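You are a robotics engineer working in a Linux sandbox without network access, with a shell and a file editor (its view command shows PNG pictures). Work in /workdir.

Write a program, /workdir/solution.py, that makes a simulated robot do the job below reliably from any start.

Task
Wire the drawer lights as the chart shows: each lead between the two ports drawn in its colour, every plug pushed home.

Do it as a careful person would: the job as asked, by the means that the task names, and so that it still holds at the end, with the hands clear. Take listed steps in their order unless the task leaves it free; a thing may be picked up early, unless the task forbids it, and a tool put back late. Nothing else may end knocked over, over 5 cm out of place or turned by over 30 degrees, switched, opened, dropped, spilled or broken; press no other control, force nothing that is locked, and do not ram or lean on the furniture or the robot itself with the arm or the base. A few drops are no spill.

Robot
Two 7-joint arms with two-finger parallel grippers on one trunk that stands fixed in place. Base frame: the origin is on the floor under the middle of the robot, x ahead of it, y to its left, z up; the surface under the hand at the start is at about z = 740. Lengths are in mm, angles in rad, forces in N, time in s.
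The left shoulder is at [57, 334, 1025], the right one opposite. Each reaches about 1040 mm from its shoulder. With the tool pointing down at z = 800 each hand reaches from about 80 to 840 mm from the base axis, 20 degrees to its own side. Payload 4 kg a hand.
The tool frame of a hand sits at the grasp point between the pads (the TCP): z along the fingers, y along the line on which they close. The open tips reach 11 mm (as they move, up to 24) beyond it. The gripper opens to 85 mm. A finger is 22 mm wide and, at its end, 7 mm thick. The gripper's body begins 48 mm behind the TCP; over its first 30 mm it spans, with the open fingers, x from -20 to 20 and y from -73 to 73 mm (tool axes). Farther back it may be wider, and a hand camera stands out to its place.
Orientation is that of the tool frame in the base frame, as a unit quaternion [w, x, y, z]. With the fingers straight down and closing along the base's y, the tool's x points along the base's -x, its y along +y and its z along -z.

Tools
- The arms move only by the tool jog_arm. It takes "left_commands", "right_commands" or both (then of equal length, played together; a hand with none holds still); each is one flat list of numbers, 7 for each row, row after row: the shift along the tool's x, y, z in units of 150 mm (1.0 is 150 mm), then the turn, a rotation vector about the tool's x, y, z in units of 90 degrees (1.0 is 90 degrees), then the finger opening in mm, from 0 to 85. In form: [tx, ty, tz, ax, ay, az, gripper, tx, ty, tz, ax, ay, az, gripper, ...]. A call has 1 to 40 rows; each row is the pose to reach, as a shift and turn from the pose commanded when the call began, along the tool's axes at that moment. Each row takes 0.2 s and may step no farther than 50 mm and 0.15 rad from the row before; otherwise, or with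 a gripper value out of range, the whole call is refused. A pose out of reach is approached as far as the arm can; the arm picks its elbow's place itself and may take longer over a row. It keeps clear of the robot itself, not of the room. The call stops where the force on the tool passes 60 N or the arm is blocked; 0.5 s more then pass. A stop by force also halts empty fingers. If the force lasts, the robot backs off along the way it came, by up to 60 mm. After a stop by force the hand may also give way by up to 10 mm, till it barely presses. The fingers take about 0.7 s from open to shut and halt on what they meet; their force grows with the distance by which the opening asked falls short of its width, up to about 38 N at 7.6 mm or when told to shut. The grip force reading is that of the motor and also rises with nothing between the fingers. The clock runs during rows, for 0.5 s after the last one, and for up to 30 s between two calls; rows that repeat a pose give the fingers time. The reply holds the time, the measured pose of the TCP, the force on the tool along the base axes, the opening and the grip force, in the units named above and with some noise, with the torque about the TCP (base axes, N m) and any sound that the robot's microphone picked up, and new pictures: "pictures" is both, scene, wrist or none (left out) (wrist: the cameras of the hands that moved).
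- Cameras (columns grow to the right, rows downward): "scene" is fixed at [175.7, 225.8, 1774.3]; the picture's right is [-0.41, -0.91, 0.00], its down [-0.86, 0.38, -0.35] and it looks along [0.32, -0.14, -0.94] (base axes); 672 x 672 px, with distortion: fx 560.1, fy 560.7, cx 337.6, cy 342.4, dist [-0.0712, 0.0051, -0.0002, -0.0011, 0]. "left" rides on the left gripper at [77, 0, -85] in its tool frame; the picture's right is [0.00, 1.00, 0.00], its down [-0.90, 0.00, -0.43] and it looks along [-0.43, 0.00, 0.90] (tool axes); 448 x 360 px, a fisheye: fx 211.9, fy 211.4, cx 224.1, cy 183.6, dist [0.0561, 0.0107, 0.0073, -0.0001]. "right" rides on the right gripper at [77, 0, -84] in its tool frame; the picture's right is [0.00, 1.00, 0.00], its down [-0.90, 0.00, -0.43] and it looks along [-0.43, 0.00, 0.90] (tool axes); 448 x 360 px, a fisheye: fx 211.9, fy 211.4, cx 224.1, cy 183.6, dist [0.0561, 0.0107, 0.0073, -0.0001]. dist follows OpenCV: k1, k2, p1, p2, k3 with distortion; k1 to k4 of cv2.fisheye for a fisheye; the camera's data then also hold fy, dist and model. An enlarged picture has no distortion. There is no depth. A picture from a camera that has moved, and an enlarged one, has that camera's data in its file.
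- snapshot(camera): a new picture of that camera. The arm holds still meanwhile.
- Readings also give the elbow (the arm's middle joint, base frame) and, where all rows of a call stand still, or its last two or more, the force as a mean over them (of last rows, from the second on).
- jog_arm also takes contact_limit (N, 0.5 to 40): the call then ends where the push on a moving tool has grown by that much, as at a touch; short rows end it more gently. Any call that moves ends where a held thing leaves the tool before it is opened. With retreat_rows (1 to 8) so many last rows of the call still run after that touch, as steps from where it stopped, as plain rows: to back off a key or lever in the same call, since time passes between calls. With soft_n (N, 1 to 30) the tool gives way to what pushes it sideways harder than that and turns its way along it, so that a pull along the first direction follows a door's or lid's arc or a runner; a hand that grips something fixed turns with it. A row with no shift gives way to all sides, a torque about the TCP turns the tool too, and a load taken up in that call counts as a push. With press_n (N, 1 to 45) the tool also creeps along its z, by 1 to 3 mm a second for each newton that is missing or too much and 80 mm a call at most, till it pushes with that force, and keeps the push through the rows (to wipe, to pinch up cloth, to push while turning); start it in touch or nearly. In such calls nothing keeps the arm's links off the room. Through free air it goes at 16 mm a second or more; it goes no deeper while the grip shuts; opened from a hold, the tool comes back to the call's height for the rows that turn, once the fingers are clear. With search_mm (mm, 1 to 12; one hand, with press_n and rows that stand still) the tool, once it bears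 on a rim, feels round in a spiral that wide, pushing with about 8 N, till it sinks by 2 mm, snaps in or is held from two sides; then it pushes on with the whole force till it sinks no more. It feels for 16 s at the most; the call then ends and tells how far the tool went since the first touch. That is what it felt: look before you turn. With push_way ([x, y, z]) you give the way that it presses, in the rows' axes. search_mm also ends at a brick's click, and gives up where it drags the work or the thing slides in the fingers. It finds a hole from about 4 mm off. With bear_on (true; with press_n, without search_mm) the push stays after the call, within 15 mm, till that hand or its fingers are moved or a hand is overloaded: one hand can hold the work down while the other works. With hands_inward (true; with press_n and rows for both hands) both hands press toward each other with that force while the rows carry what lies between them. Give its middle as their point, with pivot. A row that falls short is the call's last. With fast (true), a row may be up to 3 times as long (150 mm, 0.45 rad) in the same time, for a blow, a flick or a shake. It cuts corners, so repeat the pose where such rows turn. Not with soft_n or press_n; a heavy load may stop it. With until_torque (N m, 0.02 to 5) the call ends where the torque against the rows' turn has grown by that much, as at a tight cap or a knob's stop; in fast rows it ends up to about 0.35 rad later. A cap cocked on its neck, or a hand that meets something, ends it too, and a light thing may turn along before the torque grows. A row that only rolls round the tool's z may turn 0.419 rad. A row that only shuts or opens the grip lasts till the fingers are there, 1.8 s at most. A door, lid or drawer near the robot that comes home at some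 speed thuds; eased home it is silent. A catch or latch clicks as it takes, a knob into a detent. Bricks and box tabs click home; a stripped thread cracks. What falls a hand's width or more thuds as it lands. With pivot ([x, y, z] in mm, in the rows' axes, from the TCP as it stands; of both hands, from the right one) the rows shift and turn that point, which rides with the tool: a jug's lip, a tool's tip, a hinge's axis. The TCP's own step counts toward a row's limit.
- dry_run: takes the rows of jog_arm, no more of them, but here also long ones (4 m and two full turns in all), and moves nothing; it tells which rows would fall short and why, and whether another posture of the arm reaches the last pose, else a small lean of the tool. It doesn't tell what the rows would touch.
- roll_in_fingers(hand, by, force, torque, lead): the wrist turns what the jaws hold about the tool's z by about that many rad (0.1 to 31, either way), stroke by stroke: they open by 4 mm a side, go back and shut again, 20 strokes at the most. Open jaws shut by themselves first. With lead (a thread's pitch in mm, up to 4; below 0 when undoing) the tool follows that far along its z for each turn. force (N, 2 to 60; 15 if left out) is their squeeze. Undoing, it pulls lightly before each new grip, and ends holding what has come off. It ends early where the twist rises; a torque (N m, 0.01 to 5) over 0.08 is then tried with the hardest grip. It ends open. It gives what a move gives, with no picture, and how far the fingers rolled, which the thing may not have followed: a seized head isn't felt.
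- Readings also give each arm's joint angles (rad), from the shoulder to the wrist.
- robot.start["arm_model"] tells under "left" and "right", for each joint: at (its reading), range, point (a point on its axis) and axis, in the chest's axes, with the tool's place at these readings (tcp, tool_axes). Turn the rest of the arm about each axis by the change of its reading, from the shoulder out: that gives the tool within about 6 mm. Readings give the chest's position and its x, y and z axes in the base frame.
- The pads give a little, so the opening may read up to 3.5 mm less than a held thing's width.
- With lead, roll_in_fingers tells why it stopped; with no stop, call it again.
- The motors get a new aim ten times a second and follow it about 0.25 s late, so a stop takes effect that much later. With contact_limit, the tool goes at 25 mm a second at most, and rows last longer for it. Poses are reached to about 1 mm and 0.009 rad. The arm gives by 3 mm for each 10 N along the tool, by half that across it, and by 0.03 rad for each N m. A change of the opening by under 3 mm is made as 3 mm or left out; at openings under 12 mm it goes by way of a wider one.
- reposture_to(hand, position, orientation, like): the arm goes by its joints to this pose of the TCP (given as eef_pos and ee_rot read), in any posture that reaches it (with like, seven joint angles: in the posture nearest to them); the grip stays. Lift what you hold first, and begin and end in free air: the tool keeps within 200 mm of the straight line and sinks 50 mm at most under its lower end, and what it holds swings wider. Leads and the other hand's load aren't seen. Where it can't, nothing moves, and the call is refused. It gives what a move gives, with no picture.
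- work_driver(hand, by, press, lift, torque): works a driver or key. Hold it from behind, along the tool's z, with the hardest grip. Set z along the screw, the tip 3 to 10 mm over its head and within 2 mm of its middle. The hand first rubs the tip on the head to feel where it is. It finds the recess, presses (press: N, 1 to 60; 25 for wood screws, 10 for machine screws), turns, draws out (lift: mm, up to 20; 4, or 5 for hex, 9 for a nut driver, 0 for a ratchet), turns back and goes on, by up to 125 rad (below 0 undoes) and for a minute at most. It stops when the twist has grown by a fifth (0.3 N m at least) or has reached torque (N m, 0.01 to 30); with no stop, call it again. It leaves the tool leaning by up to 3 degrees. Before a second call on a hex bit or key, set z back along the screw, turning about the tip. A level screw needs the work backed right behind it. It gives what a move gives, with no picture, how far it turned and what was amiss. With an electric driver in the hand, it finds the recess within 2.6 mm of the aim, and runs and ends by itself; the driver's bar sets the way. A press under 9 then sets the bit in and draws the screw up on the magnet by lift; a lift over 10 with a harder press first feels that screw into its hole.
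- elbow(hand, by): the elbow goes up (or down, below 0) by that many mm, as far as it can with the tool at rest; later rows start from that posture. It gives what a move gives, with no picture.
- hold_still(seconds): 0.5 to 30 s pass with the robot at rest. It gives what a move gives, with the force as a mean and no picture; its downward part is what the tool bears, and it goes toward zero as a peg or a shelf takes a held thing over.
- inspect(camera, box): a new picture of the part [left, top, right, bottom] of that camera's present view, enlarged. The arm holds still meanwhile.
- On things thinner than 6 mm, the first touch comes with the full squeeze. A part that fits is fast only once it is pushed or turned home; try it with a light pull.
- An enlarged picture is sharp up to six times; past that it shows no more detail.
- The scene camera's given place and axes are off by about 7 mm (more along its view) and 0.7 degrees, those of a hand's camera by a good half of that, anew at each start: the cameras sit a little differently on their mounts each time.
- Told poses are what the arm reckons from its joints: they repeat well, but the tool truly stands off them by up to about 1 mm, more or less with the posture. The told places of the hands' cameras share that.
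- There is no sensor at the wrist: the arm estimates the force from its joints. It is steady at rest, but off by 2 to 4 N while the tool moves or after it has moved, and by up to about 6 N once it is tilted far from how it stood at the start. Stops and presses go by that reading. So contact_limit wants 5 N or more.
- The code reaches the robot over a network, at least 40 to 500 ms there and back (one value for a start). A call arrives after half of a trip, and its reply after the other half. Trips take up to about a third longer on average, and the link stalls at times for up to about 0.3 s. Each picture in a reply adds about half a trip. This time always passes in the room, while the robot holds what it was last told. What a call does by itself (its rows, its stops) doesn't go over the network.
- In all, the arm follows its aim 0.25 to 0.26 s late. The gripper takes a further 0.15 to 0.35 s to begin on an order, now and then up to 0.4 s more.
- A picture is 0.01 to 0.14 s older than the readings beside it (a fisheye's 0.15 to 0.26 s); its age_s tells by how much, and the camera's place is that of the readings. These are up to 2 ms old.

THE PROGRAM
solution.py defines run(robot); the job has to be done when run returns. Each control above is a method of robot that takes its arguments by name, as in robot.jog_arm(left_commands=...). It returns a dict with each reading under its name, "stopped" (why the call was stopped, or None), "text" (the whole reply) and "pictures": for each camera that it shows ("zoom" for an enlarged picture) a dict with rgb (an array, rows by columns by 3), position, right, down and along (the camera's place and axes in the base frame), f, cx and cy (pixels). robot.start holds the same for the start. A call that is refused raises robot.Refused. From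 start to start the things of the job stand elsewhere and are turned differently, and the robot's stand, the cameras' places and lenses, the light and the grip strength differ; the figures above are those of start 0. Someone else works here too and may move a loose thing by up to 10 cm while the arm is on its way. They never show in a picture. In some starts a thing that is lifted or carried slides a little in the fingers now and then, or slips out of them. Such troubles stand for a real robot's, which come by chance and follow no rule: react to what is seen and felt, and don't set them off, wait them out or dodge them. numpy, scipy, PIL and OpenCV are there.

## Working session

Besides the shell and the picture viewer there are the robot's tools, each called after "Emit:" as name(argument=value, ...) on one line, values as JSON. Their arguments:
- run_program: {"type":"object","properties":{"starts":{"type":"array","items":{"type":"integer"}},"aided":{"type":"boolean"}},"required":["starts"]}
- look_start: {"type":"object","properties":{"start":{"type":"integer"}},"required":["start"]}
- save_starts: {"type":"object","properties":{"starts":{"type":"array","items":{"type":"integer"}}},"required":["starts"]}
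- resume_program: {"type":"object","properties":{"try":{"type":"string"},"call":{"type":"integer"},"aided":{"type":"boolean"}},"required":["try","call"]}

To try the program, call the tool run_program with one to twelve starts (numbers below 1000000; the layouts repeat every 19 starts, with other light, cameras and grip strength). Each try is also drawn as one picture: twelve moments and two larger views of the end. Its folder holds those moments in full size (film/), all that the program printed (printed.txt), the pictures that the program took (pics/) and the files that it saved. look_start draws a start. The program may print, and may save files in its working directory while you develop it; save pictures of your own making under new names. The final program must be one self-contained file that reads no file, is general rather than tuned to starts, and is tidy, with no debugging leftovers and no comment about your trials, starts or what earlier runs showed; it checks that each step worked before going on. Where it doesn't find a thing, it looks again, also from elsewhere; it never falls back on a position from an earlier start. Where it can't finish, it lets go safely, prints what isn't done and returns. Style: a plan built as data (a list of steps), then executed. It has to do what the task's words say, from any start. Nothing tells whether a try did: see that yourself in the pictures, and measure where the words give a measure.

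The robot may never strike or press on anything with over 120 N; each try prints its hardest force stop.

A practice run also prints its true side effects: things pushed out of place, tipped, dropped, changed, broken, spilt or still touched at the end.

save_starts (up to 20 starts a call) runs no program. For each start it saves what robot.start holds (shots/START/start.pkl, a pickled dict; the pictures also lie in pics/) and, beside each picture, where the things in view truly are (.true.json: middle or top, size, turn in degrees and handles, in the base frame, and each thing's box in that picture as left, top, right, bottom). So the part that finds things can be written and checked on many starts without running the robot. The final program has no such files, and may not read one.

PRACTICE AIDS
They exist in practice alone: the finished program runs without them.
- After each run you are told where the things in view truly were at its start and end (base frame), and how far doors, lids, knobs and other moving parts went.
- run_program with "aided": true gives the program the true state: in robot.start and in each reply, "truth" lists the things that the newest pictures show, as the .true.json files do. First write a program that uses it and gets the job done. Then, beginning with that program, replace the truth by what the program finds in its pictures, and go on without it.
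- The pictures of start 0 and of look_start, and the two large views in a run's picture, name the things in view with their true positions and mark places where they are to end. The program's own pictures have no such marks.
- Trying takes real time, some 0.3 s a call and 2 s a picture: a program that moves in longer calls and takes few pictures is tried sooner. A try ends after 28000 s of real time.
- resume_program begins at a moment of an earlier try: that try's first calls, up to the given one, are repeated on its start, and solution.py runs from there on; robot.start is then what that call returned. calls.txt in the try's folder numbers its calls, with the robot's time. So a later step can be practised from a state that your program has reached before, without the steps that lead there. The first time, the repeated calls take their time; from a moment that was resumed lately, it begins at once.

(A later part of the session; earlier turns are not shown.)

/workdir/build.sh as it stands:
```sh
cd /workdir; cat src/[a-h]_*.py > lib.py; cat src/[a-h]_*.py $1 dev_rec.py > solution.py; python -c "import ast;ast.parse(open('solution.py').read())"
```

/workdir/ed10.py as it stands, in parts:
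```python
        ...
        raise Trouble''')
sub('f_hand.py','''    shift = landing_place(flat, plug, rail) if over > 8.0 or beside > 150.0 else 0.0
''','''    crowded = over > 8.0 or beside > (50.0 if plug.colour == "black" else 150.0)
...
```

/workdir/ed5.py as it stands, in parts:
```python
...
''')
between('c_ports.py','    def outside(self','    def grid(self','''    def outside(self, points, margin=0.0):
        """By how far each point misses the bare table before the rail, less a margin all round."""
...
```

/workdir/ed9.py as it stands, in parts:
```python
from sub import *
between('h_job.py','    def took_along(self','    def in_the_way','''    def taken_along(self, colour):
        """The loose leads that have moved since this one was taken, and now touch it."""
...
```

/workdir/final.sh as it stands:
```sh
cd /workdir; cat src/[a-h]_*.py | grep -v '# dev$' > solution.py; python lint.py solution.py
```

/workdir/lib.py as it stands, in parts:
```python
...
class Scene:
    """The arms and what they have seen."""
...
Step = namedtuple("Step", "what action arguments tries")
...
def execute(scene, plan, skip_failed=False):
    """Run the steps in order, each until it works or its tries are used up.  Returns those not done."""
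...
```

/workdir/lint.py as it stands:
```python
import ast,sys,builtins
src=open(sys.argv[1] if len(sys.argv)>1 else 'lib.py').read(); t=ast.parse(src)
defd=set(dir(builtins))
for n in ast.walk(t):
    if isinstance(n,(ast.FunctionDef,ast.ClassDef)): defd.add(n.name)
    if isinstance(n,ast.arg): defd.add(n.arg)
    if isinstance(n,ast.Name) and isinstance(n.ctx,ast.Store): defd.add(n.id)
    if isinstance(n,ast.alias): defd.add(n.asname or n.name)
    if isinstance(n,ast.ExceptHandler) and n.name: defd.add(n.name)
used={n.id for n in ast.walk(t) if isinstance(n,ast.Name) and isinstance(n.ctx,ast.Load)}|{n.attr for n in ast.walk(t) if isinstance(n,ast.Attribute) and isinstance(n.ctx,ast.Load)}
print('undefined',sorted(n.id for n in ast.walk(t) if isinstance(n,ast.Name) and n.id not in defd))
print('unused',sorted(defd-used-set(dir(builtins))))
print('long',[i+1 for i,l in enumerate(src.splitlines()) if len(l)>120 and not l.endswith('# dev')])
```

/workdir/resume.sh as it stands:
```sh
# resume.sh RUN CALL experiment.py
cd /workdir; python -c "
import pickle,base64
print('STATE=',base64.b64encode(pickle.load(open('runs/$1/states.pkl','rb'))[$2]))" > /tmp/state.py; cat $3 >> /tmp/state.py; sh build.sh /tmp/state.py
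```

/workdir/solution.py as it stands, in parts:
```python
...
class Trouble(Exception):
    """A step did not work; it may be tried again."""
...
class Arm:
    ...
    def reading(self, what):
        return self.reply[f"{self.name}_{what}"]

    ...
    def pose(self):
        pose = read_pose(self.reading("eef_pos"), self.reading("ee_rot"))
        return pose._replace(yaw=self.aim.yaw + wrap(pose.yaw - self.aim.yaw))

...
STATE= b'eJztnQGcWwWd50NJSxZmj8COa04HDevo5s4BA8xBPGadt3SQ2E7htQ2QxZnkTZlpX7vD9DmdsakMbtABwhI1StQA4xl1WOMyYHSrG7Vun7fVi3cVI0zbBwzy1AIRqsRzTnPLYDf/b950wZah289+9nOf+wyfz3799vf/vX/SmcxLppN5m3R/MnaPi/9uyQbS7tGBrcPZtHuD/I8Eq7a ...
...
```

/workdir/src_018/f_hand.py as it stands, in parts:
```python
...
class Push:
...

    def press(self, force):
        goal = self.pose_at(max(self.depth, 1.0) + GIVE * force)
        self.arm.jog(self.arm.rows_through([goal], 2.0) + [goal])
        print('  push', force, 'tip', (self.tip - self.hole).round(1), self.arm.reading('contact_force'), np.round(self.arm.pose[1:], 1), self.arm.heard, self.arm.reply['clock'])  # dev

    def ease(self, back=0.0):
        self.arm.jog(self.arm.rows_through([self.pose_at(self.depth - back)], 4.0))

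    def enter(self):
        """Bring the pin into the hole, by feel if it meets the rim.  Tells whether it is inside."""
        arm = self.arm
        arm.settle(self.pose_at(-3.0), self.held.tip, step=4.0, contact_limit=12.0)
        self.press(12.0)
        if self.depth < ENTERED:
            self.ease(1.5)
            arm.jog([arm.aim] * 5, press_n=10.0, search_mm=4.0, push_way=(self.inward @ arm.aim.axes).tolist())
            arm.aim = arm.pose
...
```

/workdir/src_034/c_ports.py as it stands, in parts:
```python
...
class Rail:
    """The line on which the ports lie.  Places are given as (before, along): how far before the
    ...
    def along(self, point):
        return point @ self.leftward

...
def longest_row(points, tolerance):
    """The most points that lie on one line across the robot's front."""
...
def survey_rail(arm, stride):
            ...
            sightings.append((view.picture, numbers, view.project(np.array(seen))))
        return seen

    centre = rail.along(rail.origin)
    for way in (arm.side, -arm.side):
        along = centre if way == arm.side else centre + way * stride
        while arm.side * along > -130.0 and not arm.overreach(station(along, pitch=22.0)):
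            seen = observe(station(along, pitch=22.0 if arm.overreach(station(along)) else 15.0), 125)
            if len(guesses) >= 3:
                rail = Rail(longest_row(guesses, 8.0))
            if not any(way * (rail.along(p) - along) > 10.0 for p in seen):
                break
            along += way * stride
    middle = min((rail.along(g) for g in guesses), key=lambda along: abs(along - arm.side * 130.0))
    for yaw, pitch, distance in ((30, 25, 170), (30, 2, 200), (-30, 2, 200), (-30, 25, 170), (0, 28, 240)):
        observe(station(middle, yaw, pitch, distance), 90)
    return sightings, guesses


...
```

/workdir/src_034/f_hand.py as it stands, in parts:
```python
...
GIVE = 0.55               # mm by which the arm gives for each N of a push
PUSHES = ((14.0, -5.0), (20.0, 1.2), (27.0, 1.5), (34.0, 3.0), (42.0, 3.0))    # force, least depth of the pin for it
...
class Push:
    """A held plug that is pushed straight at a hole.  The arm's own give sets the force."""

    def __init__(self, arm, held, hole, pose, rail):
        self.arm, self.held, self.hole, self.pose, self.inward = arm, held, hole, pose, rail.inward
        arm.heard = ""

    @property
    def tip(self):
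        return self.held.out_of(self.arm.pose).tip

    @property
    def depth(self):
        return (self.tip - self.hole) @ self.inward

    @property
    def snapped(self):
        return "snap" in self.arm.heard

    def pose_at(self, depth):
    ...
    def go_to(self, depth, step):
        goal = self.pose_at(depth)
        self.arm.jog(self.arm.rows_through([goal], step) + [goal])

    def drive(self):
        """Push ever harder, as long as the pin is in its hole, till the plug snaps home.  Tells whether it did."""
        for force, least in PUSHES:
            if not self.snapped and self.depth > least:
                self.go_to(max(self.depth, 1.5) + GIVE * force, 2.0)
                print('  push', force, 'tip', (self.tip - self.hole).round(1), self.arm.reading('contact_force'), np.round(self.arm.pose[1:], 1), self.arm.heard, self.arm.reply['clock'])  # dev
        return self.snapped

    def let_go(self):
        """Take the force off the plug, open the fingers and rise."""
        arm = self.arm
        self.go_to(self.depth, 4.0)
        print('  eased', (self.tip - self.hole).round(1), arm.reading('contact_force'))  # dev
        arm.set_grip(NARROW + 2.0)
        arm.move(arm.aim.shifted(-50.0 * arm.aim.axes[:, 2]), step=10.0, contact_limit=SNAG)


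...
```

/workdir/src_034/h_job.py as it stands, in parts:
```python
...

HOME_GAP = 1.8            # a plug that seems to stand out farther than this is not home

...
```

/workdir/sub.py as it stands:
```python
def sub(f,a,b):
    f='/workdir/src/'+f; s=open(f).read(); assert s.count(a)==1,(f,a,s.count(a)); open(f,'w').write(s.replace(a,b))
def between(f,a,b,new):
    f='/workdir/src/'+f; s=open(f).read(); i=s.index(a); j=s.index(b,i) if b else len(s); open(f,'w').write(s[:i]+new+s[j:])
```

```bash
cd /workdir; cat > ed11.py <<'EOF'
from sub import *
between('f_hand.py','    def drive(self):','    def let_go','''    def press(self, force):
        self.go_to(max(self.depth, 1.5) + GIVE * force, 2.0)
        print('  push', force, 'tip', (self.tip - self.hole).round(1), self.arm.reading('contact_force'), np.round(self.arm.pose[1:], 1), self.arm.heard, self.arm.reply['clock'])  # dev

    def drive(self):
        """Push ever harder, as long as the pin is in its hole, till the plug snaps in, and then
        press it on to the bottom.  Tells whether it snapped in."""
        for force, least in PUSHES:
            if self.depth > least:
                self.press(force)
                if "snap" in self.arm.heard:
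                    self.press(force + 3.0)
                    return True
        return False

''')
sub('f_hand.py','''    @property
    def snapped(self):
        return "snap" in self.arm.heard

''','')
sub('h_job.py','HOME_GAP = 1.8 ','HOME_GAP = 1.0 ')
sub('c_ports.py','''            if len(guesses) >= 3:
                rail = Rail(longest_row(guesses, 8.0))
''','''            row = longest_row(guesses, 8.0)
            if len(row) >= 3:
                rail = Rail(row)
''')
sub('c_ports.py','''    middle = min((rail.along(g)''','''    if len(guesses) < 3:
        raise Trouble(f"the {arm.name} camera lost the rail of ports")
    middle = min((rail.along(g)''')
EOF
python ed11.py; sh build.sh; python lint.py; python - <<'EOF'
import numpy as np
s=np.zeros((0,2),int); print(np.__version__, s[np.unique(s//8,axis=0,return_index=True)[1]])
EOF
sh final.sh; wc solution.py; grep -n "dev\|print\|open(" solution.py; sed -n '/^HOME_GAP/,$p' solution.py
```

```text
undefined []
unused ['_', '__init__']
long []
2.3.5 []
undefined []
unused ['_', '__init__']
long []
 1625  9892 82708 solution.py
435:        """Whether a hand that reaches down to the table there would meet a device or a wired plug."""
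578:    drawn devices a line across the sheet meets every lead twice; the longest order that many lines show wins."""
1605:                print(f"{step.what}: {trouble}")
1625:    print("Not done: " + "; ".join(undone) if undone else "All leads are wired.")
HOME_GAP = 1.0            # a plug that seems to stand out farther than this is not home


def look_at_port(scene, number):
    """How far the plug stands out of this port, seen from above it; None if no plug is seen there."""
    rail, port = scene.rail, scene.rail.ports[number]
    arm = scene.arm_for(rail.along(port.at))
    for aside in (0.0, 45.0 * arm.side):
        above = port.place_for(arm) - 70.0 * rail.inward + aside * rail.leftward + 160.0 * UP
        poses = [Pose(None, rail.yaw, pitch).putting(arm.camera_at, above) for pitch in (5.0, 15.0, 25.0)]
        arm.travel(min(poses, key=arm.overreach), grip=NARROW)
        gap = gap_at_port(arm, port.colour, port.place_for(arm), rail)
        if gap is not None:
            return gap
    return None


def reach_into_port(scene, number, gap=0.0):
    rail, port = scene.rail, scene.rail.ports[number]
    arm = scene.arm_for(rail.along(port.at))
    lean = pose_at_port(arm, USUAL_TIP, 0.0, port.at, rail)
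    scene.in_hand = port.colour
    return take_in_port(arm, port.colour, port.place_for(arm), gap, lean.roll if lean else -24.0 * arm.side, rail)


def check_port(scene, number):
    """See that a wired port holds its plug all the way home.  In doubt feel for it and push again."""
    rail, port = scene.rail, scene.rail.ports[number]
    if number not in rail.wired:
        raise Trouble("it has no plug yet")
    for pushes in range(3):
        gap = look_at_port(scene, number)
        if (pushes > 0 if gap is None else gap < HOME_GAP):
            return
        push = reach_into_port(scene, number, gap or 0.0)
        if not grips_barrel(push.arm):
            rail.wired.discard(number)
            push.let_go()
            raise Trouble(f"the {port.colour} plug has come out")
        push.drive()
        push.let_go()
    raise Trouble(f"the {port.colour} plug does not go home")


def unplug(scene, number):
    """Pull a plug out of its port and put it aside."""
    push = reach_into_port(scene, number)
    scene.rail.wired.discard(number)
    scene.doubtful.add(number)
    push.go_to(-30.0, 2.0)
    recover(scene)


def set_free(scene, colour):
    """Free a lead that is caught: pull its own plug, or else one of the wired lead that it touches most."""
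    contacts = {number: scene.contact(colour, scene.rail.ports[number].colour) for number in scene.rail.wired}
    if any(contacts.values()):
        unplug(scene, max(contacts, key=contacts.get))


def put_down(scene, arm):
    lay_down(arm, scene.rail)
    scene.laid = Plug(scene.in_hand, arm.aim.at_height(scene.rail.table).at, heading(arm.aim.yaw))
    scene.expect(scene.in_hand, [arm.aim.at])
    scene.look_over(scene.rail.along(arm.aim.at))


def carry(scene, arm, way):
    """Take what the fingers hold along a way.  If it is held back, bring it back and put it down."""
    start, colour = arm.aim, scene.in_hand
    free = arm.feel_along(way, SNAG)
    if arm.reading("opening") < EMPTY:
        raise Trouble(f"the {colour} lead has slipped out of the fingers")
    if not free:
        scene.snags[colour] += 1
        arm.feel_along([arm.leaning(start.at_height(arm.aim.at[2]))], SNAG)
        put_down(scene, arm)
        raise Trouble(f"the {colour} lead is caught")


def move_lead(scene, colour, wiring):
    """Take a lead and plug it in, if that is wanted and can be done; else put it aside.  Tells which it was."""
    if scene.snags[colour] >= PATIENCE:
        scene.snags[colour] = 0
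        set_free(scene, colour)
    move = Planner(scene, colour).choose(wiring)
    rail, arm = scene.rail, move.grasp.arm
    scene.in_hand = colour
    scene.failures.append(move.target)
    held = (pinch_cable if move.by_cable else pick)(move.grasp, move.target, rail)
    carry(scene, arm, move.way)
    if move.number is None:
        put_down(scene, arm)
        return False
    scene.expect(colour, [] if rail.anchors_of(colour) else [move.way[-2].at - HANG * rail.inward])
    port = rail.ports[move.number].place_for(arm)
    scene.doubtful.add(move.number)
    insert(move.grasp, held, port, rail)
    scene.doubtful.discard(move.number)
    scene.failures, scene.snags[colour] = [], 0
    rail.wired.add(move.number)
    gap = gap_at_port(arm, colour, port, rail)
    if gap is None or gap > HOME_GAP:
        check_port(scene, move.number)
    return True


def clear_span(scene, colour):
    """Move the loose leads away that this one would trap."""
    scene.order.sort(key=lambda other: other != colour and not scene.rail.anchors_of(other))
    for moves in itertools.count():
        scene.look_over(np.mean(scene.rail.span_of(colour)))
        others = scene.in_the_way(colour)
        if not others:
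            return
        if moves == 3:
            raise Trouble("leads are still in the way")
        move_lead(scene, others[0], wiring=False)


def plug_in(scene, colour, count):
    """Go on with a lead until so many of its plugs are home."""
    rail = scene.rail
    for number in scene.doubtful.intersection(rail.numbers_of(colour)):
        if look_at_port(scene, number) is not None:
            rail.wired.add(number)
            check_port(scene, number)
        scene.doubtful.discard(number)
    while len(rail.anchors_of(colour)) < count:
        scene.earlier = dict(scene.cables)
        if not move_lead(scene, colour, wiring=True):
            raise Trouble("the lead had to be moved to a better place first")


def begin_lead(scene, colour):
    """Plug in one end of a lead.  If another lead rides along, the two are curled round each other and must not be
    pulled tight: the end is unplugged again, the rider is drawn out, and the lead is taken by its other end."""
    rail = scene.rail
    if scene.riders:
        move_lead(scene, scene.riders.pop(), wiring=False)
        scene.riders = []
    plug_in(scene, colour, 1)
    scene.look_over(np.mean(rail.span_of(colour)))
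    riders = scene.taken_along(colour)
    if riders and scene.tangles[colour] <= PATIENCE:
        scene.tangles[colour] += 1
        unplug(scene, min(rail.wired.intersection(rail.numbers_of(colour))))
        scene.failures.append(scene.laid)
        scene.riders = riders[:1] * 3
        raise Trouble(f"the {riders[0]} lead came along with it")


def recover(scene):
    """Lay down whatever is held and lift the hands off the work."""
    for arm in scene.arms:
        if scene.in_hand and arm.grip == 0.0 and arm.reading("opening") > EMPTY:
            ways = Planner(scene, scene.in_hand).ways_aside(arm, arm.pose)
            carry(scene, arm, min(ways, key=lambda option: option[0])[1])
            put_down(scene, arm)
        elif arm.aim.at[2] < TABLE_Z + 115.0:
            rise_clear(arm)


# ---------------------------------------------------------------- the plan

Step = namedtuple("Step", "what action arguments tries")


def survey_plan(scene, attempt):
    stride = 110.0 - 25.0 * attempt
    return [Step("finding the ports with the left hand", Scene.calibrate, (scene.left, stride), 3),
            Step("finding the ports with the right hand", Scene.calibrate, (scene.right, stride), 3),
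            Step("reading the chart", Scene.read_chart, (), 1),
            Step("finding the leads", Scene.map_leads, (), 2)]


def wiring_plan(scene):
    plan = []
    for colour in scene.order:
        if len(scene.rail.anchors_of(colour)) < 2:
            plan += [Step(f"making room for the {colour} lead", clear_span, (colour,), 7),
                     Step(f"the first {colour} plug", begin_lead, (colour,), 14),
                     Step(f"the second {colour} plug", plug_in, (colour, 2), 10)]
    return plan + [Step(f"port {number + 1} from the left ({port.colour})", check_port, (number,), 2)
                   for number, port in enumerate(scene.rail.ports)]


def execute(scene, plan, skip_failed=False):
    """Run the steps in order, each until it works or its tries are used up.  Returns those not done."""
    undone = []
    for step in plan:
        for _ in range(step.tries * (skip_failed or not undone)):
            try:
                step.action(scene, *step.arguments)
                break
            except (Trouble, scene.Refused) as trouble:
                print(f"{step.what}: {trouble}")
                with contextlib.suppress(Trouble, scene.Refused):
                    recover(scene)
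        else:
            undone.append(step.what)
    return undone


def run(robot):
    scene = Scene(robot)
    execute(scene, [Step("readying the arms", Scene.ready_arms, (), 2)])
    for attempt in range(3):
        undone = execute(scene, survey_plan(scene, attempt))
        if not undone:
            break
    for _ in range(0 if undone else 3):
        undone = execute(scene, wiring_plan(scene), skip_failed=True)
        if not undone:
            break
    undone += execute(scene, [Step("clearing the hands", Scene.clear_hands, (), 3)])
    print("Not done: " + "; ".join(undone) if undone else "All leads are wired.")
```

```bash
cd /workdir; cp -r src src_036; grep -n "STEP port [45] " runs/034_start130/dev.txt; cat > e13.py <<'EOF'
def experiment(scene):
    globals()['HOME_GAP']=0.2
    execute(scene,[Step('port 5',check_port,(4,),1),Step('port 13',check_port,(12,),1)],skip_failed=True)
    execute(scene, [Step("clearing the hands", Scene.clear_hands, (), 3)])
EOF
sh resume.sh 034_start130 651 e13.py; python lint.py
```

```text
253:[648] STEP port 4 from the left (red)
255:[651] STEP port 5 from the left (yellow)
undefined []
unused ['_', '__init__']
long []
```

Emit:
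resume_program(try="034_start130", call=651, aided=false)

```text
start 130: the program ran to its end; ended at 1336 s after 37 calls; force stops 0; side effects: none; picture: runs/036_start130/film.png
truly, at the start (base frame, mm): orange lead middle [484.0, 293.0, 745.0]; orange plug middle [595.0, 294.0, 746.0], turned -97.0 degrees; orange plug middle [582.0, 251.0, 747.0], turned -100.0 degrees; red lead middle [336.0, 467.0, 742.0]; red plug middle [439.0, 504.0, 746.0], turned -82.0 degrees; red plug middle [445.0, 459.0, 746.0], turned -82.0 degrees; yellow lead middle [441.0, 72.0, 743.0]; yellow plug middle [549.0, 56.0, 746.0], turned -111.0 degrees; yellow plug middle [532.0, 13.0, 746.0], turned -111.0 degrees; blue lead middle [483.0, 365.0, 743.0]; blue plug middle [579.0, 421.0, 746.0], turned -69.0 degrees; blue plug middle [590.0, 376.0, 746.0], turned -76.0 degrees; green lead middle [511.0, -238.0, 743.0]; green plug middle [583.0, -156.0, 746.0], turned -53.0 degrees; green plug middle [610.0, -193.0, 746.0], turned -53.0 degrees; purple lead middle [504.0, 222.0, 744.0]
truly, at the end (base frame, mm): orange lead middle [537.0, 485.0, 758.0]; orange plug middle [641.0, 525.0, 775.0], turned -90.0 degrees; orange plug middle [641.0, 450.0, 774.0], turned -90.0 degrees; red lead middle [537.0, 368.0, 756.0]; red plug middle [641.0, 405.0, 774.0], turned -90.0 degrees; red plug middle [642.0, 325.0, 774.0], turned -90.0 degrees; yellow lead middle [551.0, 173.0, 755.0]; yellow plug middle [642.0, 280.0, 773.0], turned -90.0 degrees; yellow plug middle [642.0, 65.0, 774.0], turned -90.0 degrees; blue lead middle [545.0, 113.0, 756.0]; blue plug middle [642.0, 202.0, 774.0], turned -90.0 degrees; blue plug middle [642.0, 23.0, 774.0], turned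 -90.0 degrees; green lead middle [542.0, 57.0, 756.0]; green plug middle [641.0, 135.0, 774.0], turned -90.0 degrees; green plug middle [642.0, -19.0, 774.0], turned -90.0 degrees; purple lead middle [539.0, -121.0, 757.0]
```

```bash
cd /workdir; ls runs | tail -2; cat runs/036_start130/dev.txt
```

```text
035_start130
036_start130
[1] STEP port 5
[4]   home? yellow [-0.5 -0.6  0. ] 1.0
[8]   push 14.0 tip [ 9.  -0.2 -0.4] [-14.5, -0.1, 3.1] [-0.  -0.8  0. ]  1283.8
[9]   push 20.0 tip [ 9.2 -0.2 -0.9] [-24.4, 0.7, 5.6] [ 0.1 -1.3  0. ]  1285.2
[10]   push 27.0 tip [ 9.7  0.  -1.3] [-30.3, 0.3, 7.8] [ 0.1 -1.8 -0.1]  1286.6
[11]   push 34.0 tip [13.1 -0.2 -2.4] [-32.7, 0.9, 6.0] [ 0.  -2.2 -0.1]  1288.0
[12]   push 42.0 tip [14.9 -0.2 -2.7] [-37.0, 3.3, 7.6] [ 0.1 -2.2 -0.1]  1289.6
[13]   eased [14.7 -0.1 -2.4] [1.0, -0.2, -4.0]
[18]   home? yellow [ 0.6 -0.4  0. ] 1.0
[18] STEP port 13
[22]   home? purple [-0.4 -0.1  0. ] 1.0
[26]   push 14.0 tip [9.7 0.  0.2] [-12.7, -0.5, 4.1] [ 0.  -0.6 -0.2]  1316.3
[27]   push 20.0 tip [ 9.9 -0.1 -0. ] [-22.0, -1.8, 7.3] [ 0.1 -1.  -0.3]  1317.7
[28]   push 27.0 tip [10.2 -0.3 -0.5] [-27.8, -1.9, 8.9] [ 0.2 -1.6 -0.3]  1319.1
[29]   push 34.0 tip [13.1 -0.3 -1.9] [-32.0, -3.7, 7.3] [ 0.1 -2.1 -0.5]  1320.5
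[30]   push 42.0 tip [15.  -0.4 -2.3] [-36.5, -1.5, 7.2] [ 0.2 -2.1 -0.5]  1322.0
[31]   eased [15.  -0.4 -1.9] [0.8, 3.5, -3.9]
[36]   home? purple [ 0.6 -0.   0. ] 1.0
[36] STEP clearing the hands
```

```bash
cd /workdir; sh final.sh; grep -c "STATE\|pickle\|# dev" solution.py; cp solution.py final_037.py; md5sum solution.py
```

```text
undefined []
unused ['_', '__init__']
long []
0
5ecc3949b748e6570ea54aa1c61d2576  solution.py
```

Emit:
run_program(starts=[1900,1901,1903,1904,1906,1908,1911,1912,1914,1915,1917,1918], aided=false)

```text
start 1900: the program ran to its end; ended at 1511 s after 739 calls; force stops 0; side effects: none; picture: runs/037_start1900/film.png
truly, at the start (base frame, mm): orange lead middle [429.0, 290.0, 743.0]; orange plug middle [539.0, 273.0, 746.0], turned -116.0 degrees; orange plug middle [518.0, 232.0, 746.0], turned -116.0 degrees; red lead middle [479.0, 410.0, 743.0]; red plug middle [566.0, 477.0, 746.0], turned -64.0 degrees; red plug middle [585.0, 435.0, 746.0], turned -65.0 degrees; yellow lead middle [413.0, 14.0, 743.0]; yellow plug middle [507.0, 69.0, 746.0], turned -72.0 degrees; yellow plug middle [521.0, 25.0, 746.0], turned -72.0 degrees; blue lead middle [364.0, 364.0, 744.0]; blue plug middle [473.0, 354.0, 747.0], turned -106.0 degrees; blue plug middle [459.0, 309.0, 746.0], turned -110.0 degrees; green lead middle [447.0, -219.0, 743.0]; green plug middle [549.0, -177.0, 746.0], turned -80.0 degrees; green plug middle [557.0, -223.0, 746.0], turned -80.0 degrees; purple lead middle [434.0, 154.0, 743.0]
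truly, at the end (base frame, mm): orange lead middle [538.0, 481.0, 756.0]; orange plug middle [642.0, 525.0, 774.0], turned -90.0 degrees; orange plug middle [642.0, 450.0, 774.0], turned -90.0 degrees; red lead middle [538.0, 369.0, 754.0]; red plug middle [642.0, 405.0, 774.0], turned -90.0 degrees; red plug middle [642.0, 325.0, 774.0], turned -90.0 degrees; yellow lead middle [551.0, 173.0, 755.0]; yellow plug middle [642.0, 280.0, 774.0], turned -89.0 degrees; yellow plug middle [642.0, 65.0, 774.0], turned -90.0 degrees; blue lead middle [545.0, 114.0, 756.0]; blue plug middle [642.0, 202.0, 774.0], turned -90.0 degrees; blue plug middle [642.0, 23.0, 773.0], turned -90.0 degrees; green lead middle [542.0, 58.0, 756.0]; green plug middle [642.0, 135.0, 774.0], turned -90.0 degrees; green plug middle [642.0, -19.0, 774.0], turned -90.0 degrees; purple lead middle [539.0, -117.0, 756.0]
All leads are wired.

start 1901: the program ran to its end; ended at 1395 s after 700 calls; force stops 0; side effects: none; picture: runs/037_start1901/film.png
truly, at the start (base frame, mm): orange lead middle [347.0, 247.0, 743.0]; orange plug middle [456.0, 241.0, 746.0], turned -105.0 degrees; orange plug middle [444.0, 197.0, 746.0], turned -105.0 degrees; red lead middle [251.0, 501.0, 743.0]; red plug middle [357.0, 477.0, 746.0], turned -117.0 degrees; red plug middle [338.0, 433.0, 747.0], turned -115.0 degrees; yellow lead middle [310.0, 61.0, 743.0]; yellow plug middle [419.0, 58.0, 746.0], turned -104.0 degrees; yellow plug middle [408.0, 13.0, 746.0], turned -104.0 degrees; blue lead middle [326.0, 430.0, 743.0]; blue plug middle [435.0, 417.0, 746.0], turned -109.0 degrees; blue plug middle [420.0, 374.0, 746.0], turned -109.0 degrees; green lead middle [390.0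, -130.0, 744.0]; green plug middle [497.0, -151.0, 746.0], turned -114.0 degrees; green plug middle [479.0, -193.0, 746.0], turned -113.0 degrees; purple lead middle [382.0, 97.0, 743.0]
truly, at the end (base frame, mm): orange lead middle [438.0, 489.0, 756.0]; orange plug middle [542.0, 525.0, 774.0], turned -90.0 degrees; orange plug middle [542.0, 450.0, 774.0], turned -90.0 degrees; red lead middle [437.0, 362.0, 755.0]; red plug middle [542.0, 405.0, 774.0], turned -90.0 degrees; red plug middle [542.0, 325.0, 774.0], turned -90.0 degrees; yellow lead middle [451.0, 172.0, 755.0]; yellow plug middle [542.0, 279.0, 774.0], turned -89.0 degrees; yellow plug middle [542.0, 65.0, 774.0], turned -91.0 degrees; blue lead middle [445.0, 114.0, 755.0]; blue plug middle [541.0, 202.0, 774.0], turned -89.0 degrees; blue plug middle [542.0, 23.0, 774.0], turned -91.0 degrees; green lead middle [442.0, 59.0, 757.0]; green plug middle [542.0, 135.0, 774.0], turned -90.0 degrees; green plug middle [542.0, -19.0, 774.0], turned -90.0 degrees; purple lead middle [439.0, -113.0, 756.0]
All leads are wired.

start 1903: the program ran to its end; ended at 1570 s after 798 calls; force stops 0; side effects: none; picture: runs/037_start1903/film.png
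truly, at the start (base frame, mm): orange lead middle [418.0, 179.0, 744.0]; orange plug middle [524.0, 156.0, 746.0], turned -115.0 degrees; orange plug middle [513.0, 135.0, 747.0], turned -103.0 degrees; red lead middle [493.0, 316.0, 743.0]; red plug middle [573.0, 391.0, 746.0], turned -58.0 degrees; red plug middle [596.0, 352.0, 746.0], turned -61.0 degrees; yellow lead middle [437.0, -79.0, 744.0]; yellow plug middle [547.0, -82.0, 746.0], turned -104.0 degrees; yellow plug middle [534.0, -127.0, 746.0], turned -103.0 degrees; blue lead middle [495.0, 222.0, 744.0]; blue plug middle [603.0, 209.0, 746.0], turned -108.0 degrees; blue plug middle [588.0, 166.0, 746.0], turned -111.0 degrees; green lead middle [346.0, -211.0, 743.0]; green plug middle [451.0, -181.0, 746.0], turned -86.0 degrees; green plug middle [454.0, -227.0, 746.0], turned -86.0 degrees; purple lead middle [486.0, 133.0, 743.0]
truly, at the end (base frame, mm): orange lead middle [538.0, 389.0, 756.0]; orange plug middle [642.0, 425.0, 774.0], turned -90.0 degrees; orange plug middle [642.0, 350.0, 774.0], turned -90.0 degrees; red lead middle [537.0, 263.0, 755.0]; red plug middle [642.0, 305.0, 774.0], turned -90.0 degrees; red plug middle [642.0, 225.0, 774.0], turned -90.0 degrees; yellow lead middle [551.0, 72.0, 755.0]; yellow plug middle [642.0, 179.0, 774.0], turned -89.0 degrees; yellow plug middle [642.0, -35.0, 774.0], turned -91.0 degrees; blue lead middle [546.0, 13.0, 755.0]; blue plug middle [642.0, 101.0, 774.0], turned -89.0 degrees; blue plug middle [642.0, -77.0, 774.0], turned -91.0 degrees; green lead middle [542.0, -41.0, 756.0]; green plug middle [642.0, 35.0, 774.0], turned -90.0 degrees; green plug middle [642.0, -119.0, 773.0], turned -90.0 degrees; purple lead middle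 [539.0, -221.0, 757.0]
the first black plug: the yellow lead came along with it
All leads are wired.

start 1904: the program ran to its end; ended at 1549 s after 785 calls; force stops 0; side effects: none; picture: runs/037_start1904/film.png
truly, at the start (base frame, mm): orange lead middle [364.0, 133.0, 743.0]; orange plug middle [474.0, 137.0, 746.0], turned -100.0 degrees; orange plug middle [466.0, 92.0, 746.0], turned -100.0 degrees; red lead middle [270.0, 300.0, 743.0]; red plug middle [378.0, 321.0, 746.0], turned -91.0 degrees; red plug middle [377.0, 275.0, 747.0], turned -91.0 degrees; yellow lead middle [297.0, -118.0, 743.0]; yellow plug middle [406.0, -113.0, 746.0], turned -99.0 degrees; yellow plug middle [399.0, -158.0, 746.0], turned -99.0 degrees; blue lead middle [404.0, 261.0, 743.0]; blue plug middle [510.0, 288.0, 746.0], turned -88.0 degrees; blue plug middle [511.0, 242.0, 746.0], turned -88.0 degrees; green lead middle [247.0, -240.0, 743.0]; green plug middle [357.0, -233.0, 747.0], turned -98.0 degrees; green plug middle [349.0, -280.0, 746.0], turned -98.0 degrees; purple lead middle [361.0, -83.0, 743.0]
truly, at the end (base frame, mm): orange lead middle [438.0, 340.0, 755.0]; orange plug middle [542.0, 375.0, 774.0], turned -90.0 degrees; orange plug middle [542.0, 300.0, 773.0], turned -90.0 degrees; red lead middle [437.0, 213.0, 756.0]; red plug middle [542.0, 255.0, 774.0], turned -90.0 degrees; red plug middle [542.0, 175.0, 774.0], turned -90.0 degrees; yellow lead middle [451.0, 22.0, 755.0]; yellow plug middle [542.0, 129.0, 774.0], turned -89.0 degrees; yellow plug middle [542.0, -85.0, 774.0], turned -90.0 degrees; blue lead middle [446.0, -36.0, 755.0]; blue plug middle [542.0, 52.0, 774.0], turned -90.0 degrees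; blue plug middle [542.0, -127.0, 774.0], turned -90.0 degrees; green lead middle [442.0, -93.0, 755.0]; green plug middle [542.0, -15.0, 774.0], turned -90.0 degrees; green plug middle [542.0, -169.0, 774.0], turned -90.0 degrees; purple lead middle [448.0, -239.0, 756.0]
the first black plug: the green lead came along with it
All leads are wired.

start 1906: the program ran to its end; ended at 1592 s after 742 calls; force stops 0; side effects: none; picture: runs/037_start1906/film.png
truly, at the start (base frame, mm): orange lead middle [395.0, 66.0, 743.0]; orange plug middle [493.0, 114.0, 746.0], turned -76.0 degrees; orange plug middle [505.0, 70.0, 746.0], turned -76.0 degrees; red lead middle [296.0, 316.0, 744.0]; red plug middle [406.0, 323.0, 746.0], turned -99.0 degrees; red plug middle [399.0, 278.0, 747.0], turned -99.0 degrees; yellow lead middle [311.0, -74.0, 744.0]; yellow plug middle [422.0, -84.0, 746.0], turned -108.0 degrees; yellow plug middle [401.0, -139.0, 746.0], turned -113.0 degrees; blue lead middle [376.0, 273.0, 743.0]; blue plug middle [485.0, 279.0, 746.0], turned -99.0 degrees; blue plug middle [478.0, 233.0, 746.0], turned -99.0 degrees; green lead middle [394.0, -354.0, 743.0]; green plug middle [500.0, -327.0, 746.0], turned -88.0 degrees; green plug middle [502.0, -373.0, 746.0], turned -88.0 degrees; purple lead middle [274.0, -73.0, 746.0]
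truly, at the end (base frame, mm): orange lead middle [438.0, 339.0, 756.0]; orange plug middle [542.0, 375.0, 774.0], turned -90.0 degrees; orange plug middle [542.0, 300.0, 774.0], turned -90.0 degrees; red lead middle [437.0, 213.0, 755.0]; red plug middle [542.0, 255.0, 774.0], turned -90.0 degrees; red plug middle [542.0, 175.0, 774.0], turned -90.0 degrees; yellow lead middle [451.0, 22.0, 756.0]; yellow plug middle [542.0, 129.0, 774.0], turned -89.0 degrees; yellow plug middle [542.0, -85.0, 774.0], turned -91.0 degrees; blue lead middle [446.0, -36.0, 755.0]; blue plug middle [542.0, 52.0, 774.0], turned -89.0 degrees; blue plug middle [542.0, -127.0, 774.0], turned -90.0 degrees; green lead middle [443.0, -93.0, 755.0]; green plug middle [542.0, -15.0, 774.0], turned -90.0 degrees; green plug middle [542.0, -169.0, 774.0], turned -90.0 degrees; purple lead middle [440.0, -270.0, 757.0]
All leads are wired.

start 1908: the program ran to its end; ended at 1710 s after 774 calls; force stops 0; side effects: none; picture: runs/037_start1908/film.png
truly, at the start (base frame, mm): orange lead middle [289.0, 174.0, 745.0]; orange plug middle [397.0, 160.0, 747.0], turned -109.0 degrees; orange plug middle [376.0, 102.0, 747.0], turned -119.0 degrees; red lead middle [291.0, 424.0, 743.0]; red plug middle [395.0, 389.0, 746.0], turned -120.0 degrees; red plug middle [372.0, 350.0, 746.0], turned -120.0 degrees; yellow lead middle [304.0, -84.0, 743.0]; yellow plug middle [406.0, -44.0, 746.0], turned -81.0 degrees; yellow plug middle [413.0, -90.0, 746.0], turned -81.0 degrees; blue lead middle [320.0, 181.0, 744.0]; blue plug middle [400.0, 253.0, 746.0], turned -63.0 degrees; blue plug middle [426.0, 213.0, 746.0], turned -60.0 degrees; green lead middle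 [404.0, -347.0, 743.0]; green plug middle [487.0, -276.0, 746.0], turned -62.0 degrees; green plug middle [509.0, -316.0, 746.0], turned -62.0 degrees; purple lead middle [404.0, 105.0, 743.0]
truly, at the end (base frame, mm): orange lead middle [438.0, 389.0, 756.0]; orange plug middle [542.0, 425.0, 774.0], turned -90.0 degrees; orange plug middle [542.0, 350.0, 774.0], turned -90.0 degrees; red lead middle [438.0, 269.0, 754.0]; red plug middle [542.0, 305.0, 774.0], turned -90.0 degrees; red plug middle [542.0, 225.0, 774.0], turned -90.0 degrees; yellow lead middle [451.0, 72.0, 755.0]; yellow plug middle [542.0, 180.0, 774.0], turned -89.0 degrees; yellow plug middle [542.0, -35.0, 774.0], turned -91.0 degrees; blue lead middle [457.0, 12.0, 759.0]; blue plug middle [542.0, 102.0, 774.0], turned 91.0 degrees; blue plug middle [542.0, -77.0, 774.0], turned 90.0 degrees; green lead middle [443.0, -43.0, 755.0]; green plug middle [542.0, 35.0, 774.0], turned -90.0 degrees; green plug middle [542.0, -119.0, 774.0], turned -90.0 degrees; purple lead middle [439.0, -218.0, 756.0]
All leads are wired.

start 1911: the program ran to its end; ended at 4448 s after 1964 calls; force stops 0; side effects: none; picture: runs/037_start1911/film.png
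truly, at the start (base frame, mm): orange lead middle [550.0, 182.0, 744.0]; orange plug middle [653.0, 218.0, 746.0], turned -83.0 degrees; orange plug middle [660.0, 175.0, 746.0], turned -85.0 degrees; red lead middle [477.0, 434.0, 743.0]; red plug middle [582.0, 465.0, 746.0], turned -86.0 degrees; red plug middle [585.0, 419.0, 746.0], turned -86.0 degrees; yellow lead middle [522.0, 3.0, 743.0]; yellow plug middle [628.0, 31.0, 746.0], turned -87.0 degrees; yellow plug middle [630.0, -15.0, 746.0], turned -87.0 degrees; blue lead middle [483.0, 296.0, 743.0]; blue plug middle [591.0, 308.0, 746.0], turned -96.0 degrees; blue plug middle [586.0, 262.0, 746.0], turned -96.0 degrees; green lead middle [504.0, -256.0, 745.0]; green plug middle [616.0, -282.0, 746.0], turned -114.0 degrees; green plug middle [576.0, -337.0, 746.0], turned -122.0 degrees; purple lead middle [539.0, 136.0, 744.0]
truly, at the end (base frame, mm): orange lead middle [588.0, 439.0, 755.0]; orange plug middle [692.0, 475.0, 774.0], turned -90.0 degrees; orange plug middle [692.0, 400.0, 774.0], turned -90.0 degrees; red lead middle [588.0, 318.0, 755.0]; red plug middle [692.0, 355.0, 774.0], turned -90.0 degrees; red plug middle [692.0, 275.0, 774.0], turned -90.0 degrees; yellow lead middle [601.0, 122.0, 756.0]; yellow plug middle [692.0, 229.0, 774.0], turned -89.0 degrees; yellow plug middle [692.0, 15.0, 774.0], turned -91.0 degrees; blue lead middle [595.0, 63.0, 757.0]; blue plug middle [692.0, 151.0, 774.0], turned -89.0 degrees; blue plug middle [692.0, -27.0, 774.0], turned -91.0 degrees; green lead middle [613.0, -15.0, 765.0]; green plug middle [692.0, -70.0, 774.0], turned 90.0 degrees; green plug middle [692.0, 85.0, 773.0], turned 87.0 degrees; purple lead middle [587.0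, -172.0, 776.0]
the first black plug: the green lead came along with it
the first black plug: the green plug has shifted in the fingers
the first black plug: the black plug does not lie as it seemed
the first black plug: the fingers shut to 4 mm, not on the black plug alone
the first black plug: the black plug has shifted in the fingers
the first black plug: the green lead came along with it
the first black plug: the green lead came along with it
the first black plug: the black plug has shifted in the fingers
making room for the purple lead: the green lead is caught
the first purple plug: the left arm fell short of [620. 127. 769.]
the second green plug: the green plug has shifted in the fingers
the second green plug: the lead had to be moved to a better place first
the second green plug: the green plug did not go into its port
the second green plug: the green plug did not go into its port
the second green plug: the green plug did not go into its port
the second green plug: the green plug did not go into its port
the second green plug: the green plug did not go into its port
the second green plug: the green plug did not go into its port
the second green plug: the green plug did not go into its port
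All leads are wired.

start 1912: the program ran to its end; ended at 1439 s after 735 calls; force stops 0; side effects: none; picture: runs/037_start1912/film.png
truly, at the start (base frame, mm): orange lead middle [379.0, 86.0, 743.0]; orange plug middle [461.0, 158.0, 747.0], turned -61.0 degrees; orange plug middle [483.0, 118.0, 746.0], turned -61.0 degrees; red lead middle [312.0, 404.0, 743.0]; red plug middle [411.0, 357.0, 746.0], turned -127.0 degrees; red plug middle [383.0, 321.0, 746.0], turned -127.0 degrees; yellow lead middle [424.0, -87.0, 744.0]; yellow plug middle [530.0, -82.0, 746.0], turned -94.0 degrees; yellow plug middle [527.0, -128.0, 746.0], turned -94.0 degrees; blue lead middle [450.0, 180.0, 743.0]; blue plug middle [536.0, 178.0, 746.0], turned -72.0 degrees; blue plug middle [550.0, 135.0, 746.0], turned -72.0 degrees; green lead middle [446.0, -258.0, 743.0]; green plug middle [547.0, -302.0, 746.0], turned -126.0 degrees; green plug middle [520.0, -339.0, 746.0], turned -126.0 degrees; purple lead middle [453.0, -50.0, 743.0]
truly, at the end (base frame, mm): orange lead middle [488.0, 384.0, 755.0]; orange plug middle [592.0, 425.0, 774.0], turned -90.0 degrees; orange plug middle [592.0, 350.0, 774.0], turned -90.0 degrees; red lead middle [487.0, 263.0, 756.0]; red plug middle [592.0, 305.0, 774.0], turned -90.0 degrees; red plug middle [592.0, 225.0, 774.0], turned -90.0 degrees; yellow lead middle [501.0, 76.0, 756.0]; yellow plug middle [592.0, 179.0, 774.0], turned -89.0 degrees; yellow plug middle [592.0, -35.0, 774.0], turned -91.0 degrees; blue lead middle [504.0, 29.0, 755.0]; blue plug middle [592.0, 102.0, 774.0], turned -89.0 degrees; blue plug middle [592.0, -77.0, 774.0], turned -90.0 degrees; green lead middle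 [492.0, -42.0, 756.0]; green plug middle [592.0, 35.0, 774.0], turned -90.0 degrees; green plug middle [592.0, -119.0, 774.0], turned -90.0 degrees; purple lead middle [489.0, -217.0, 756.0]
All leads are wired.

start 1914: the program ran to its end; ended at 1467 s after 735 calls; force stops 0; side effects: none; picture: runs/037_start1914/film.png
truly, at the start (base frame, mm): orange lead middle [380.0, 206.0, 743.0]; orange plug middle [490.0, 208.0, 746.0], turned -101.0 degrees; orange plug middle [481.0, 163.0, 746.0], turned -101.0 degrees; red lead middle [376.0, 523.0, 743.0]; red plug middle [476.0, 477.0, 746.0], turned -127.0 degrees; red plug middle [448.0, 441.0, 746.0], turned -127.0 degrees; yellow lead middle [334.0, -37.0, 745.0]; yellow plug middle [437.0, -34.0, 746.0], turned -105.0 degrees; yellow plug middle [440.0, -75.0, 746.0], turned -96.0 degrees; blue lead middle [387.0, 283.0, 743.0]; blue plug middle [485.0, 331.0, 746.0], turned -76.0 degrees; blue plug middle [496.0, 286.0, 746.0], turned -76.0 degrees; green lead middle [326.0, -291.0, 743.0]; green plug middle [433.0, -268.0, 746.0], turned -90.0 degrees; green plug middle [432.0, -314.0, 746.0], turned -90.0 degrees; purple lead middle [386.0, 33.0, 744.0]
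truly, at the end (base frame, mm): orange lead middle [438.0, 440.0, 755.0]; orange plug middle [542.0, 475.0, 774.0], turned -90.0 degrees; orange plug middle [542.0, 400.0, 773.0], turned -90.0 degrees; red lead middle [438.0, 318.0, 754.0]; red plug middle [542.0, 355.0, 774.0], turned -90.0 degrees; red plug middle [542.0, 275.0, 774.0], turned -90.0 degrees; yellow lead middle [451.0, 123.0, 755.0]; yellow plug middle [542.0, 229.0, 774.0], turned -89.0 degrees; yellow plug middle [542.0, 15.0, 774.0], turned -91.0 degrees; blue lead middle [445.0, 64.0, 756.0]; blue plug middle [542.0, 152.0, 774.0], turned -89.0 degrees; blue plug middle [542.0, -27.0, 774.0], turned -91.0 degrees; green lead middle [442.0, 9.0, 756.0]; green plug middle [542.0, 85.0, 774.0], turned -90.0 degrees; green plug middle [542.0, -69.0, 774.0], turned -90.0 degrees; purple lead middle [439.0, -168.0, 756.0]
All leads are wired.

start 1915: the program ran to its end; ended at 1652 s after 748 calls; force stops 0; side effects: none; picture: runs/037_start1915/film.png
truly, at the start (base frame, mm): orange lead middle [400.0, 86.0, 743.0]; orange plug middle [488.0, 150.0, 746.0], turned -67.0 degrees; orange plug middle [508.0, 109.0, 746.0], turned -67.0 degrees; red lead middle [251.0, 383.0, 743.0]; red plug middle [357.0, 409.0, 746.0], turned -88.0 degrees; red plug middle [358.0, 363.0, 746.0], turned -88.0 degrees; yellow lead middle [396.0, -106.0, 743.0]; yellow plug middle [488.0, -47.0, 746.0], turned -69.0 degrees; yellow plug middle [504.0, -90.0, 746.0], turned -69.0 degrees; blue lead middle [281.0, 182.0, 743.0]; blue plug middle [361.0, 256.0, 746.0], turned -60.0 degrees; blue plug middle [384.0, 216.0, 746.0], turned -60.0 degrees; green lead middle [338.0,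 -308.0, 743.0]; green plug middle [443.0, -275.0, 746.0], turned -84.0 degrees; green plug middle [447.0, -321.0, 746.0], turned -84.0 degrees; purple lead middle [341.0, 67.0, 744.0]
truly, at the end (base frame, mm): orange lead middle [438.0, 389.0, 755.0]; orange plug middle [542.0, 425.0, 774.0], turned -90.0 degrees; orange plug middle [542.0, 350.0, 773.0], turned -90.0 degrees; red lead middle [438.0, 268.0, 754.0]; red plug middle [542.0, 305.0, 774.0], turned -90.0 degrees; red plug middle [542.0, 225.0, 774.0], turned -90.0 degrees; yellow lead middle [451.0, 72.0, 755.0]; yellow plug middle [542.0, 179.0, 774.0], turned -89.0 degrees; yellow plug middle [542.0, -35.0, 774.0], turned -91.0 degrees; blue lead middle [445.0, 14.0, 756.0]; blue plug middle [542.0, 102.0, 774.0], turned -90.0 degrees; blue plug middle [542.0, -77.0, 774.0], turned -90.0 degrees; green lead middle [442.0, -42.0, 755.0]; green plug middle [542.0, 35.0, 774.0], turned -90.0 degrees; green plug middle [542.0, -119.0, 774.0], turned -90.0 degrees; purple lead middle [439.0, -218.0, 756.0]
All leads are wired.

start 1917: the program ran to its end; ended at 1432 s after 748 calls; force stops 0; side effects: none; picture: runs/037_start1917/film.png
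truly, at the start (base frame, mm): orange lead middle [376.0, 101.0, 743.0]; orange plug middle [480.0, 132.0, 746.0], turned -85.0 degrees; orange plug middle [484.0, 87.0, 746.0], turned -85.0 degrees; red lead middle [430.0, 304.0, 743.0]; red plug middle [517.0, 372.0, 746.0], turned -64.0 degrees; red plug middle [537.0, 330.0, 746.0], turned -64.0 degrees; yellow lead middle [493.0, -53.0, 745.0]; yellow plug middle [600.0, -75.0, 746.0], turned -116.0 degrees; yellow plug middle [580.0, -117.0, 746.0], turned -116.0 degrees; blue lead middle [500.0, 208.0, 743.0]; blue plug middle [594.0, 264.0, 746.0], turned -72.0 degrees; blue plug middle [608.0, 220.0, 746.0], turned -72.0 degrees; green lead middle [417.0, -338.0, 743.0]; green plug middle [518.0, -298.0, 746.0], turned -81.0 degrees; green plug middle [526.0, -344.0, 746.0], turned -81.0 degrees; purple lead middle [378.0, -38.0, 743.0]
truly, at the end (base frame, mm): orange lead middle [538.0, 389.0, 755.0]; orange plug middle [642.0, 425.0, 774.0], turned -90.0 degrees; orange plug middle [642.0, 350.0, 773.0], turned -90.0 degrees; red lead middle [538.0, 269.0, 754.0]; red plug middle [642.0, 305.0, 774.0], turned -90.0 degrees; red plug middle [642.0, 225.0, 774.0], turned -90.0 degrees; yellow lead middle [551.0, 72.0, 755.0]; yellow plug middle [642.0, 180.0, 774.0], turned -90.0 degrees; yellow plug middle [642.0, -35.0, 774.0], turned -90.0 degrees; blue lead middle [545.0, 13.0, 756.0]; blue plug middle [642.0, 101.0, 774.0], turned -89.0 degrees; blue plug middle [642.0, -77.0, 774.0], turned -90.0 degrees; green lead middle [542.0, -40.0, 757.0]; green plug middle [642.0, 35.0, 774.0], turned -90.0 degrees; green plug middle [642.0, -119.0, 774.0], turned -90.0 degrees; purple lead middle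 [539.0, -217.0, 756.0]
All leads are wired.

start 1918: the program ran to its end; ended at 1433 s after 735 calls; force stops 0; side effects: none; picture: runs/037_start1918/film.png
truly, at the start (base frame, mm): orange lead middle [358.0, 260.0, 743.0]; orange plug middle [460.0, 298.0, 746.0], turned -82.0 degrees; orange plug middle [467.0, 253.0, 746.0], turned -82.0 degrees; red lead middle [365.0, 497.0, 743.0]; red plug middle [469.0, 531.0, 746.0], turned -84.0 degrees; red plug middle [474.0, 486.0, 746.0], turned -84.0 degrees; yellow lead middle [431.0, 57.0, 744.0]; yellow plug middle [533.0, 18.0, 746.0], turned -123.0 degrees; yellow plug middle [507.0, -21.0, 746.0], turned -124.0 degrees; blue lead middle [414.0, 391.0, 743.0]; blue plug middle [521.0, 411.0, 746.0], turned -92.0 degrees; blue plug middle [520.0, 365.0, 746.0], turned -92.0 degrees; green lead middle [433.0, -317.0, 743.0]; green plug middle [506.0, -235.0, 746.0], turned -54.0 degrees; green plug middle [533.0, -272.0, 746.0], turned -54.0 degrees; purple lead middle [348.0, 102.0, 743.0]
truly, at the end (base frame, mm): orange lead middle [488.0, 489.0, 755.0]; orange plug middle [592.0, 525.0, 774.0], turned -90.0 degrees; orange plug middle [592.0, 450.0, 774.0], turned -90.0 degrees; red lead middle [488.0, 368.0, 755.0]; red plug middle [592.0, 405.0, 774.0], turned -90.0 degrees; red plug middle [592.0, 325.0, 775.0], turned -90.0 degrees; yellow lead middle [501.0, 172.0, 755.0]; yellow plug middle [592.0, 279.0, 774.0], turned -89.0 degrees; yellow plug middle [592.0, 65.0, 773.0], turned -90.0 degrees; blue lead middle [495.0, 114.0, 756.0]; blue plug middle [592.0, 202.0, 774.0], turned -90.0 degrees; blue plug middle [592.0, 23.0, 774.0], turned -90.0 degrees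; green lead middle [492.0, 57.0, 755.0]; green plug middle [592.0, 135.0, 774.0], turned -90.0 degrees; green plug middle [592.0, -19.0, 774.0], turned -90.0 degrees; purple lead middle [489.0, -121.0, 756.0]
All leads are wired.
```

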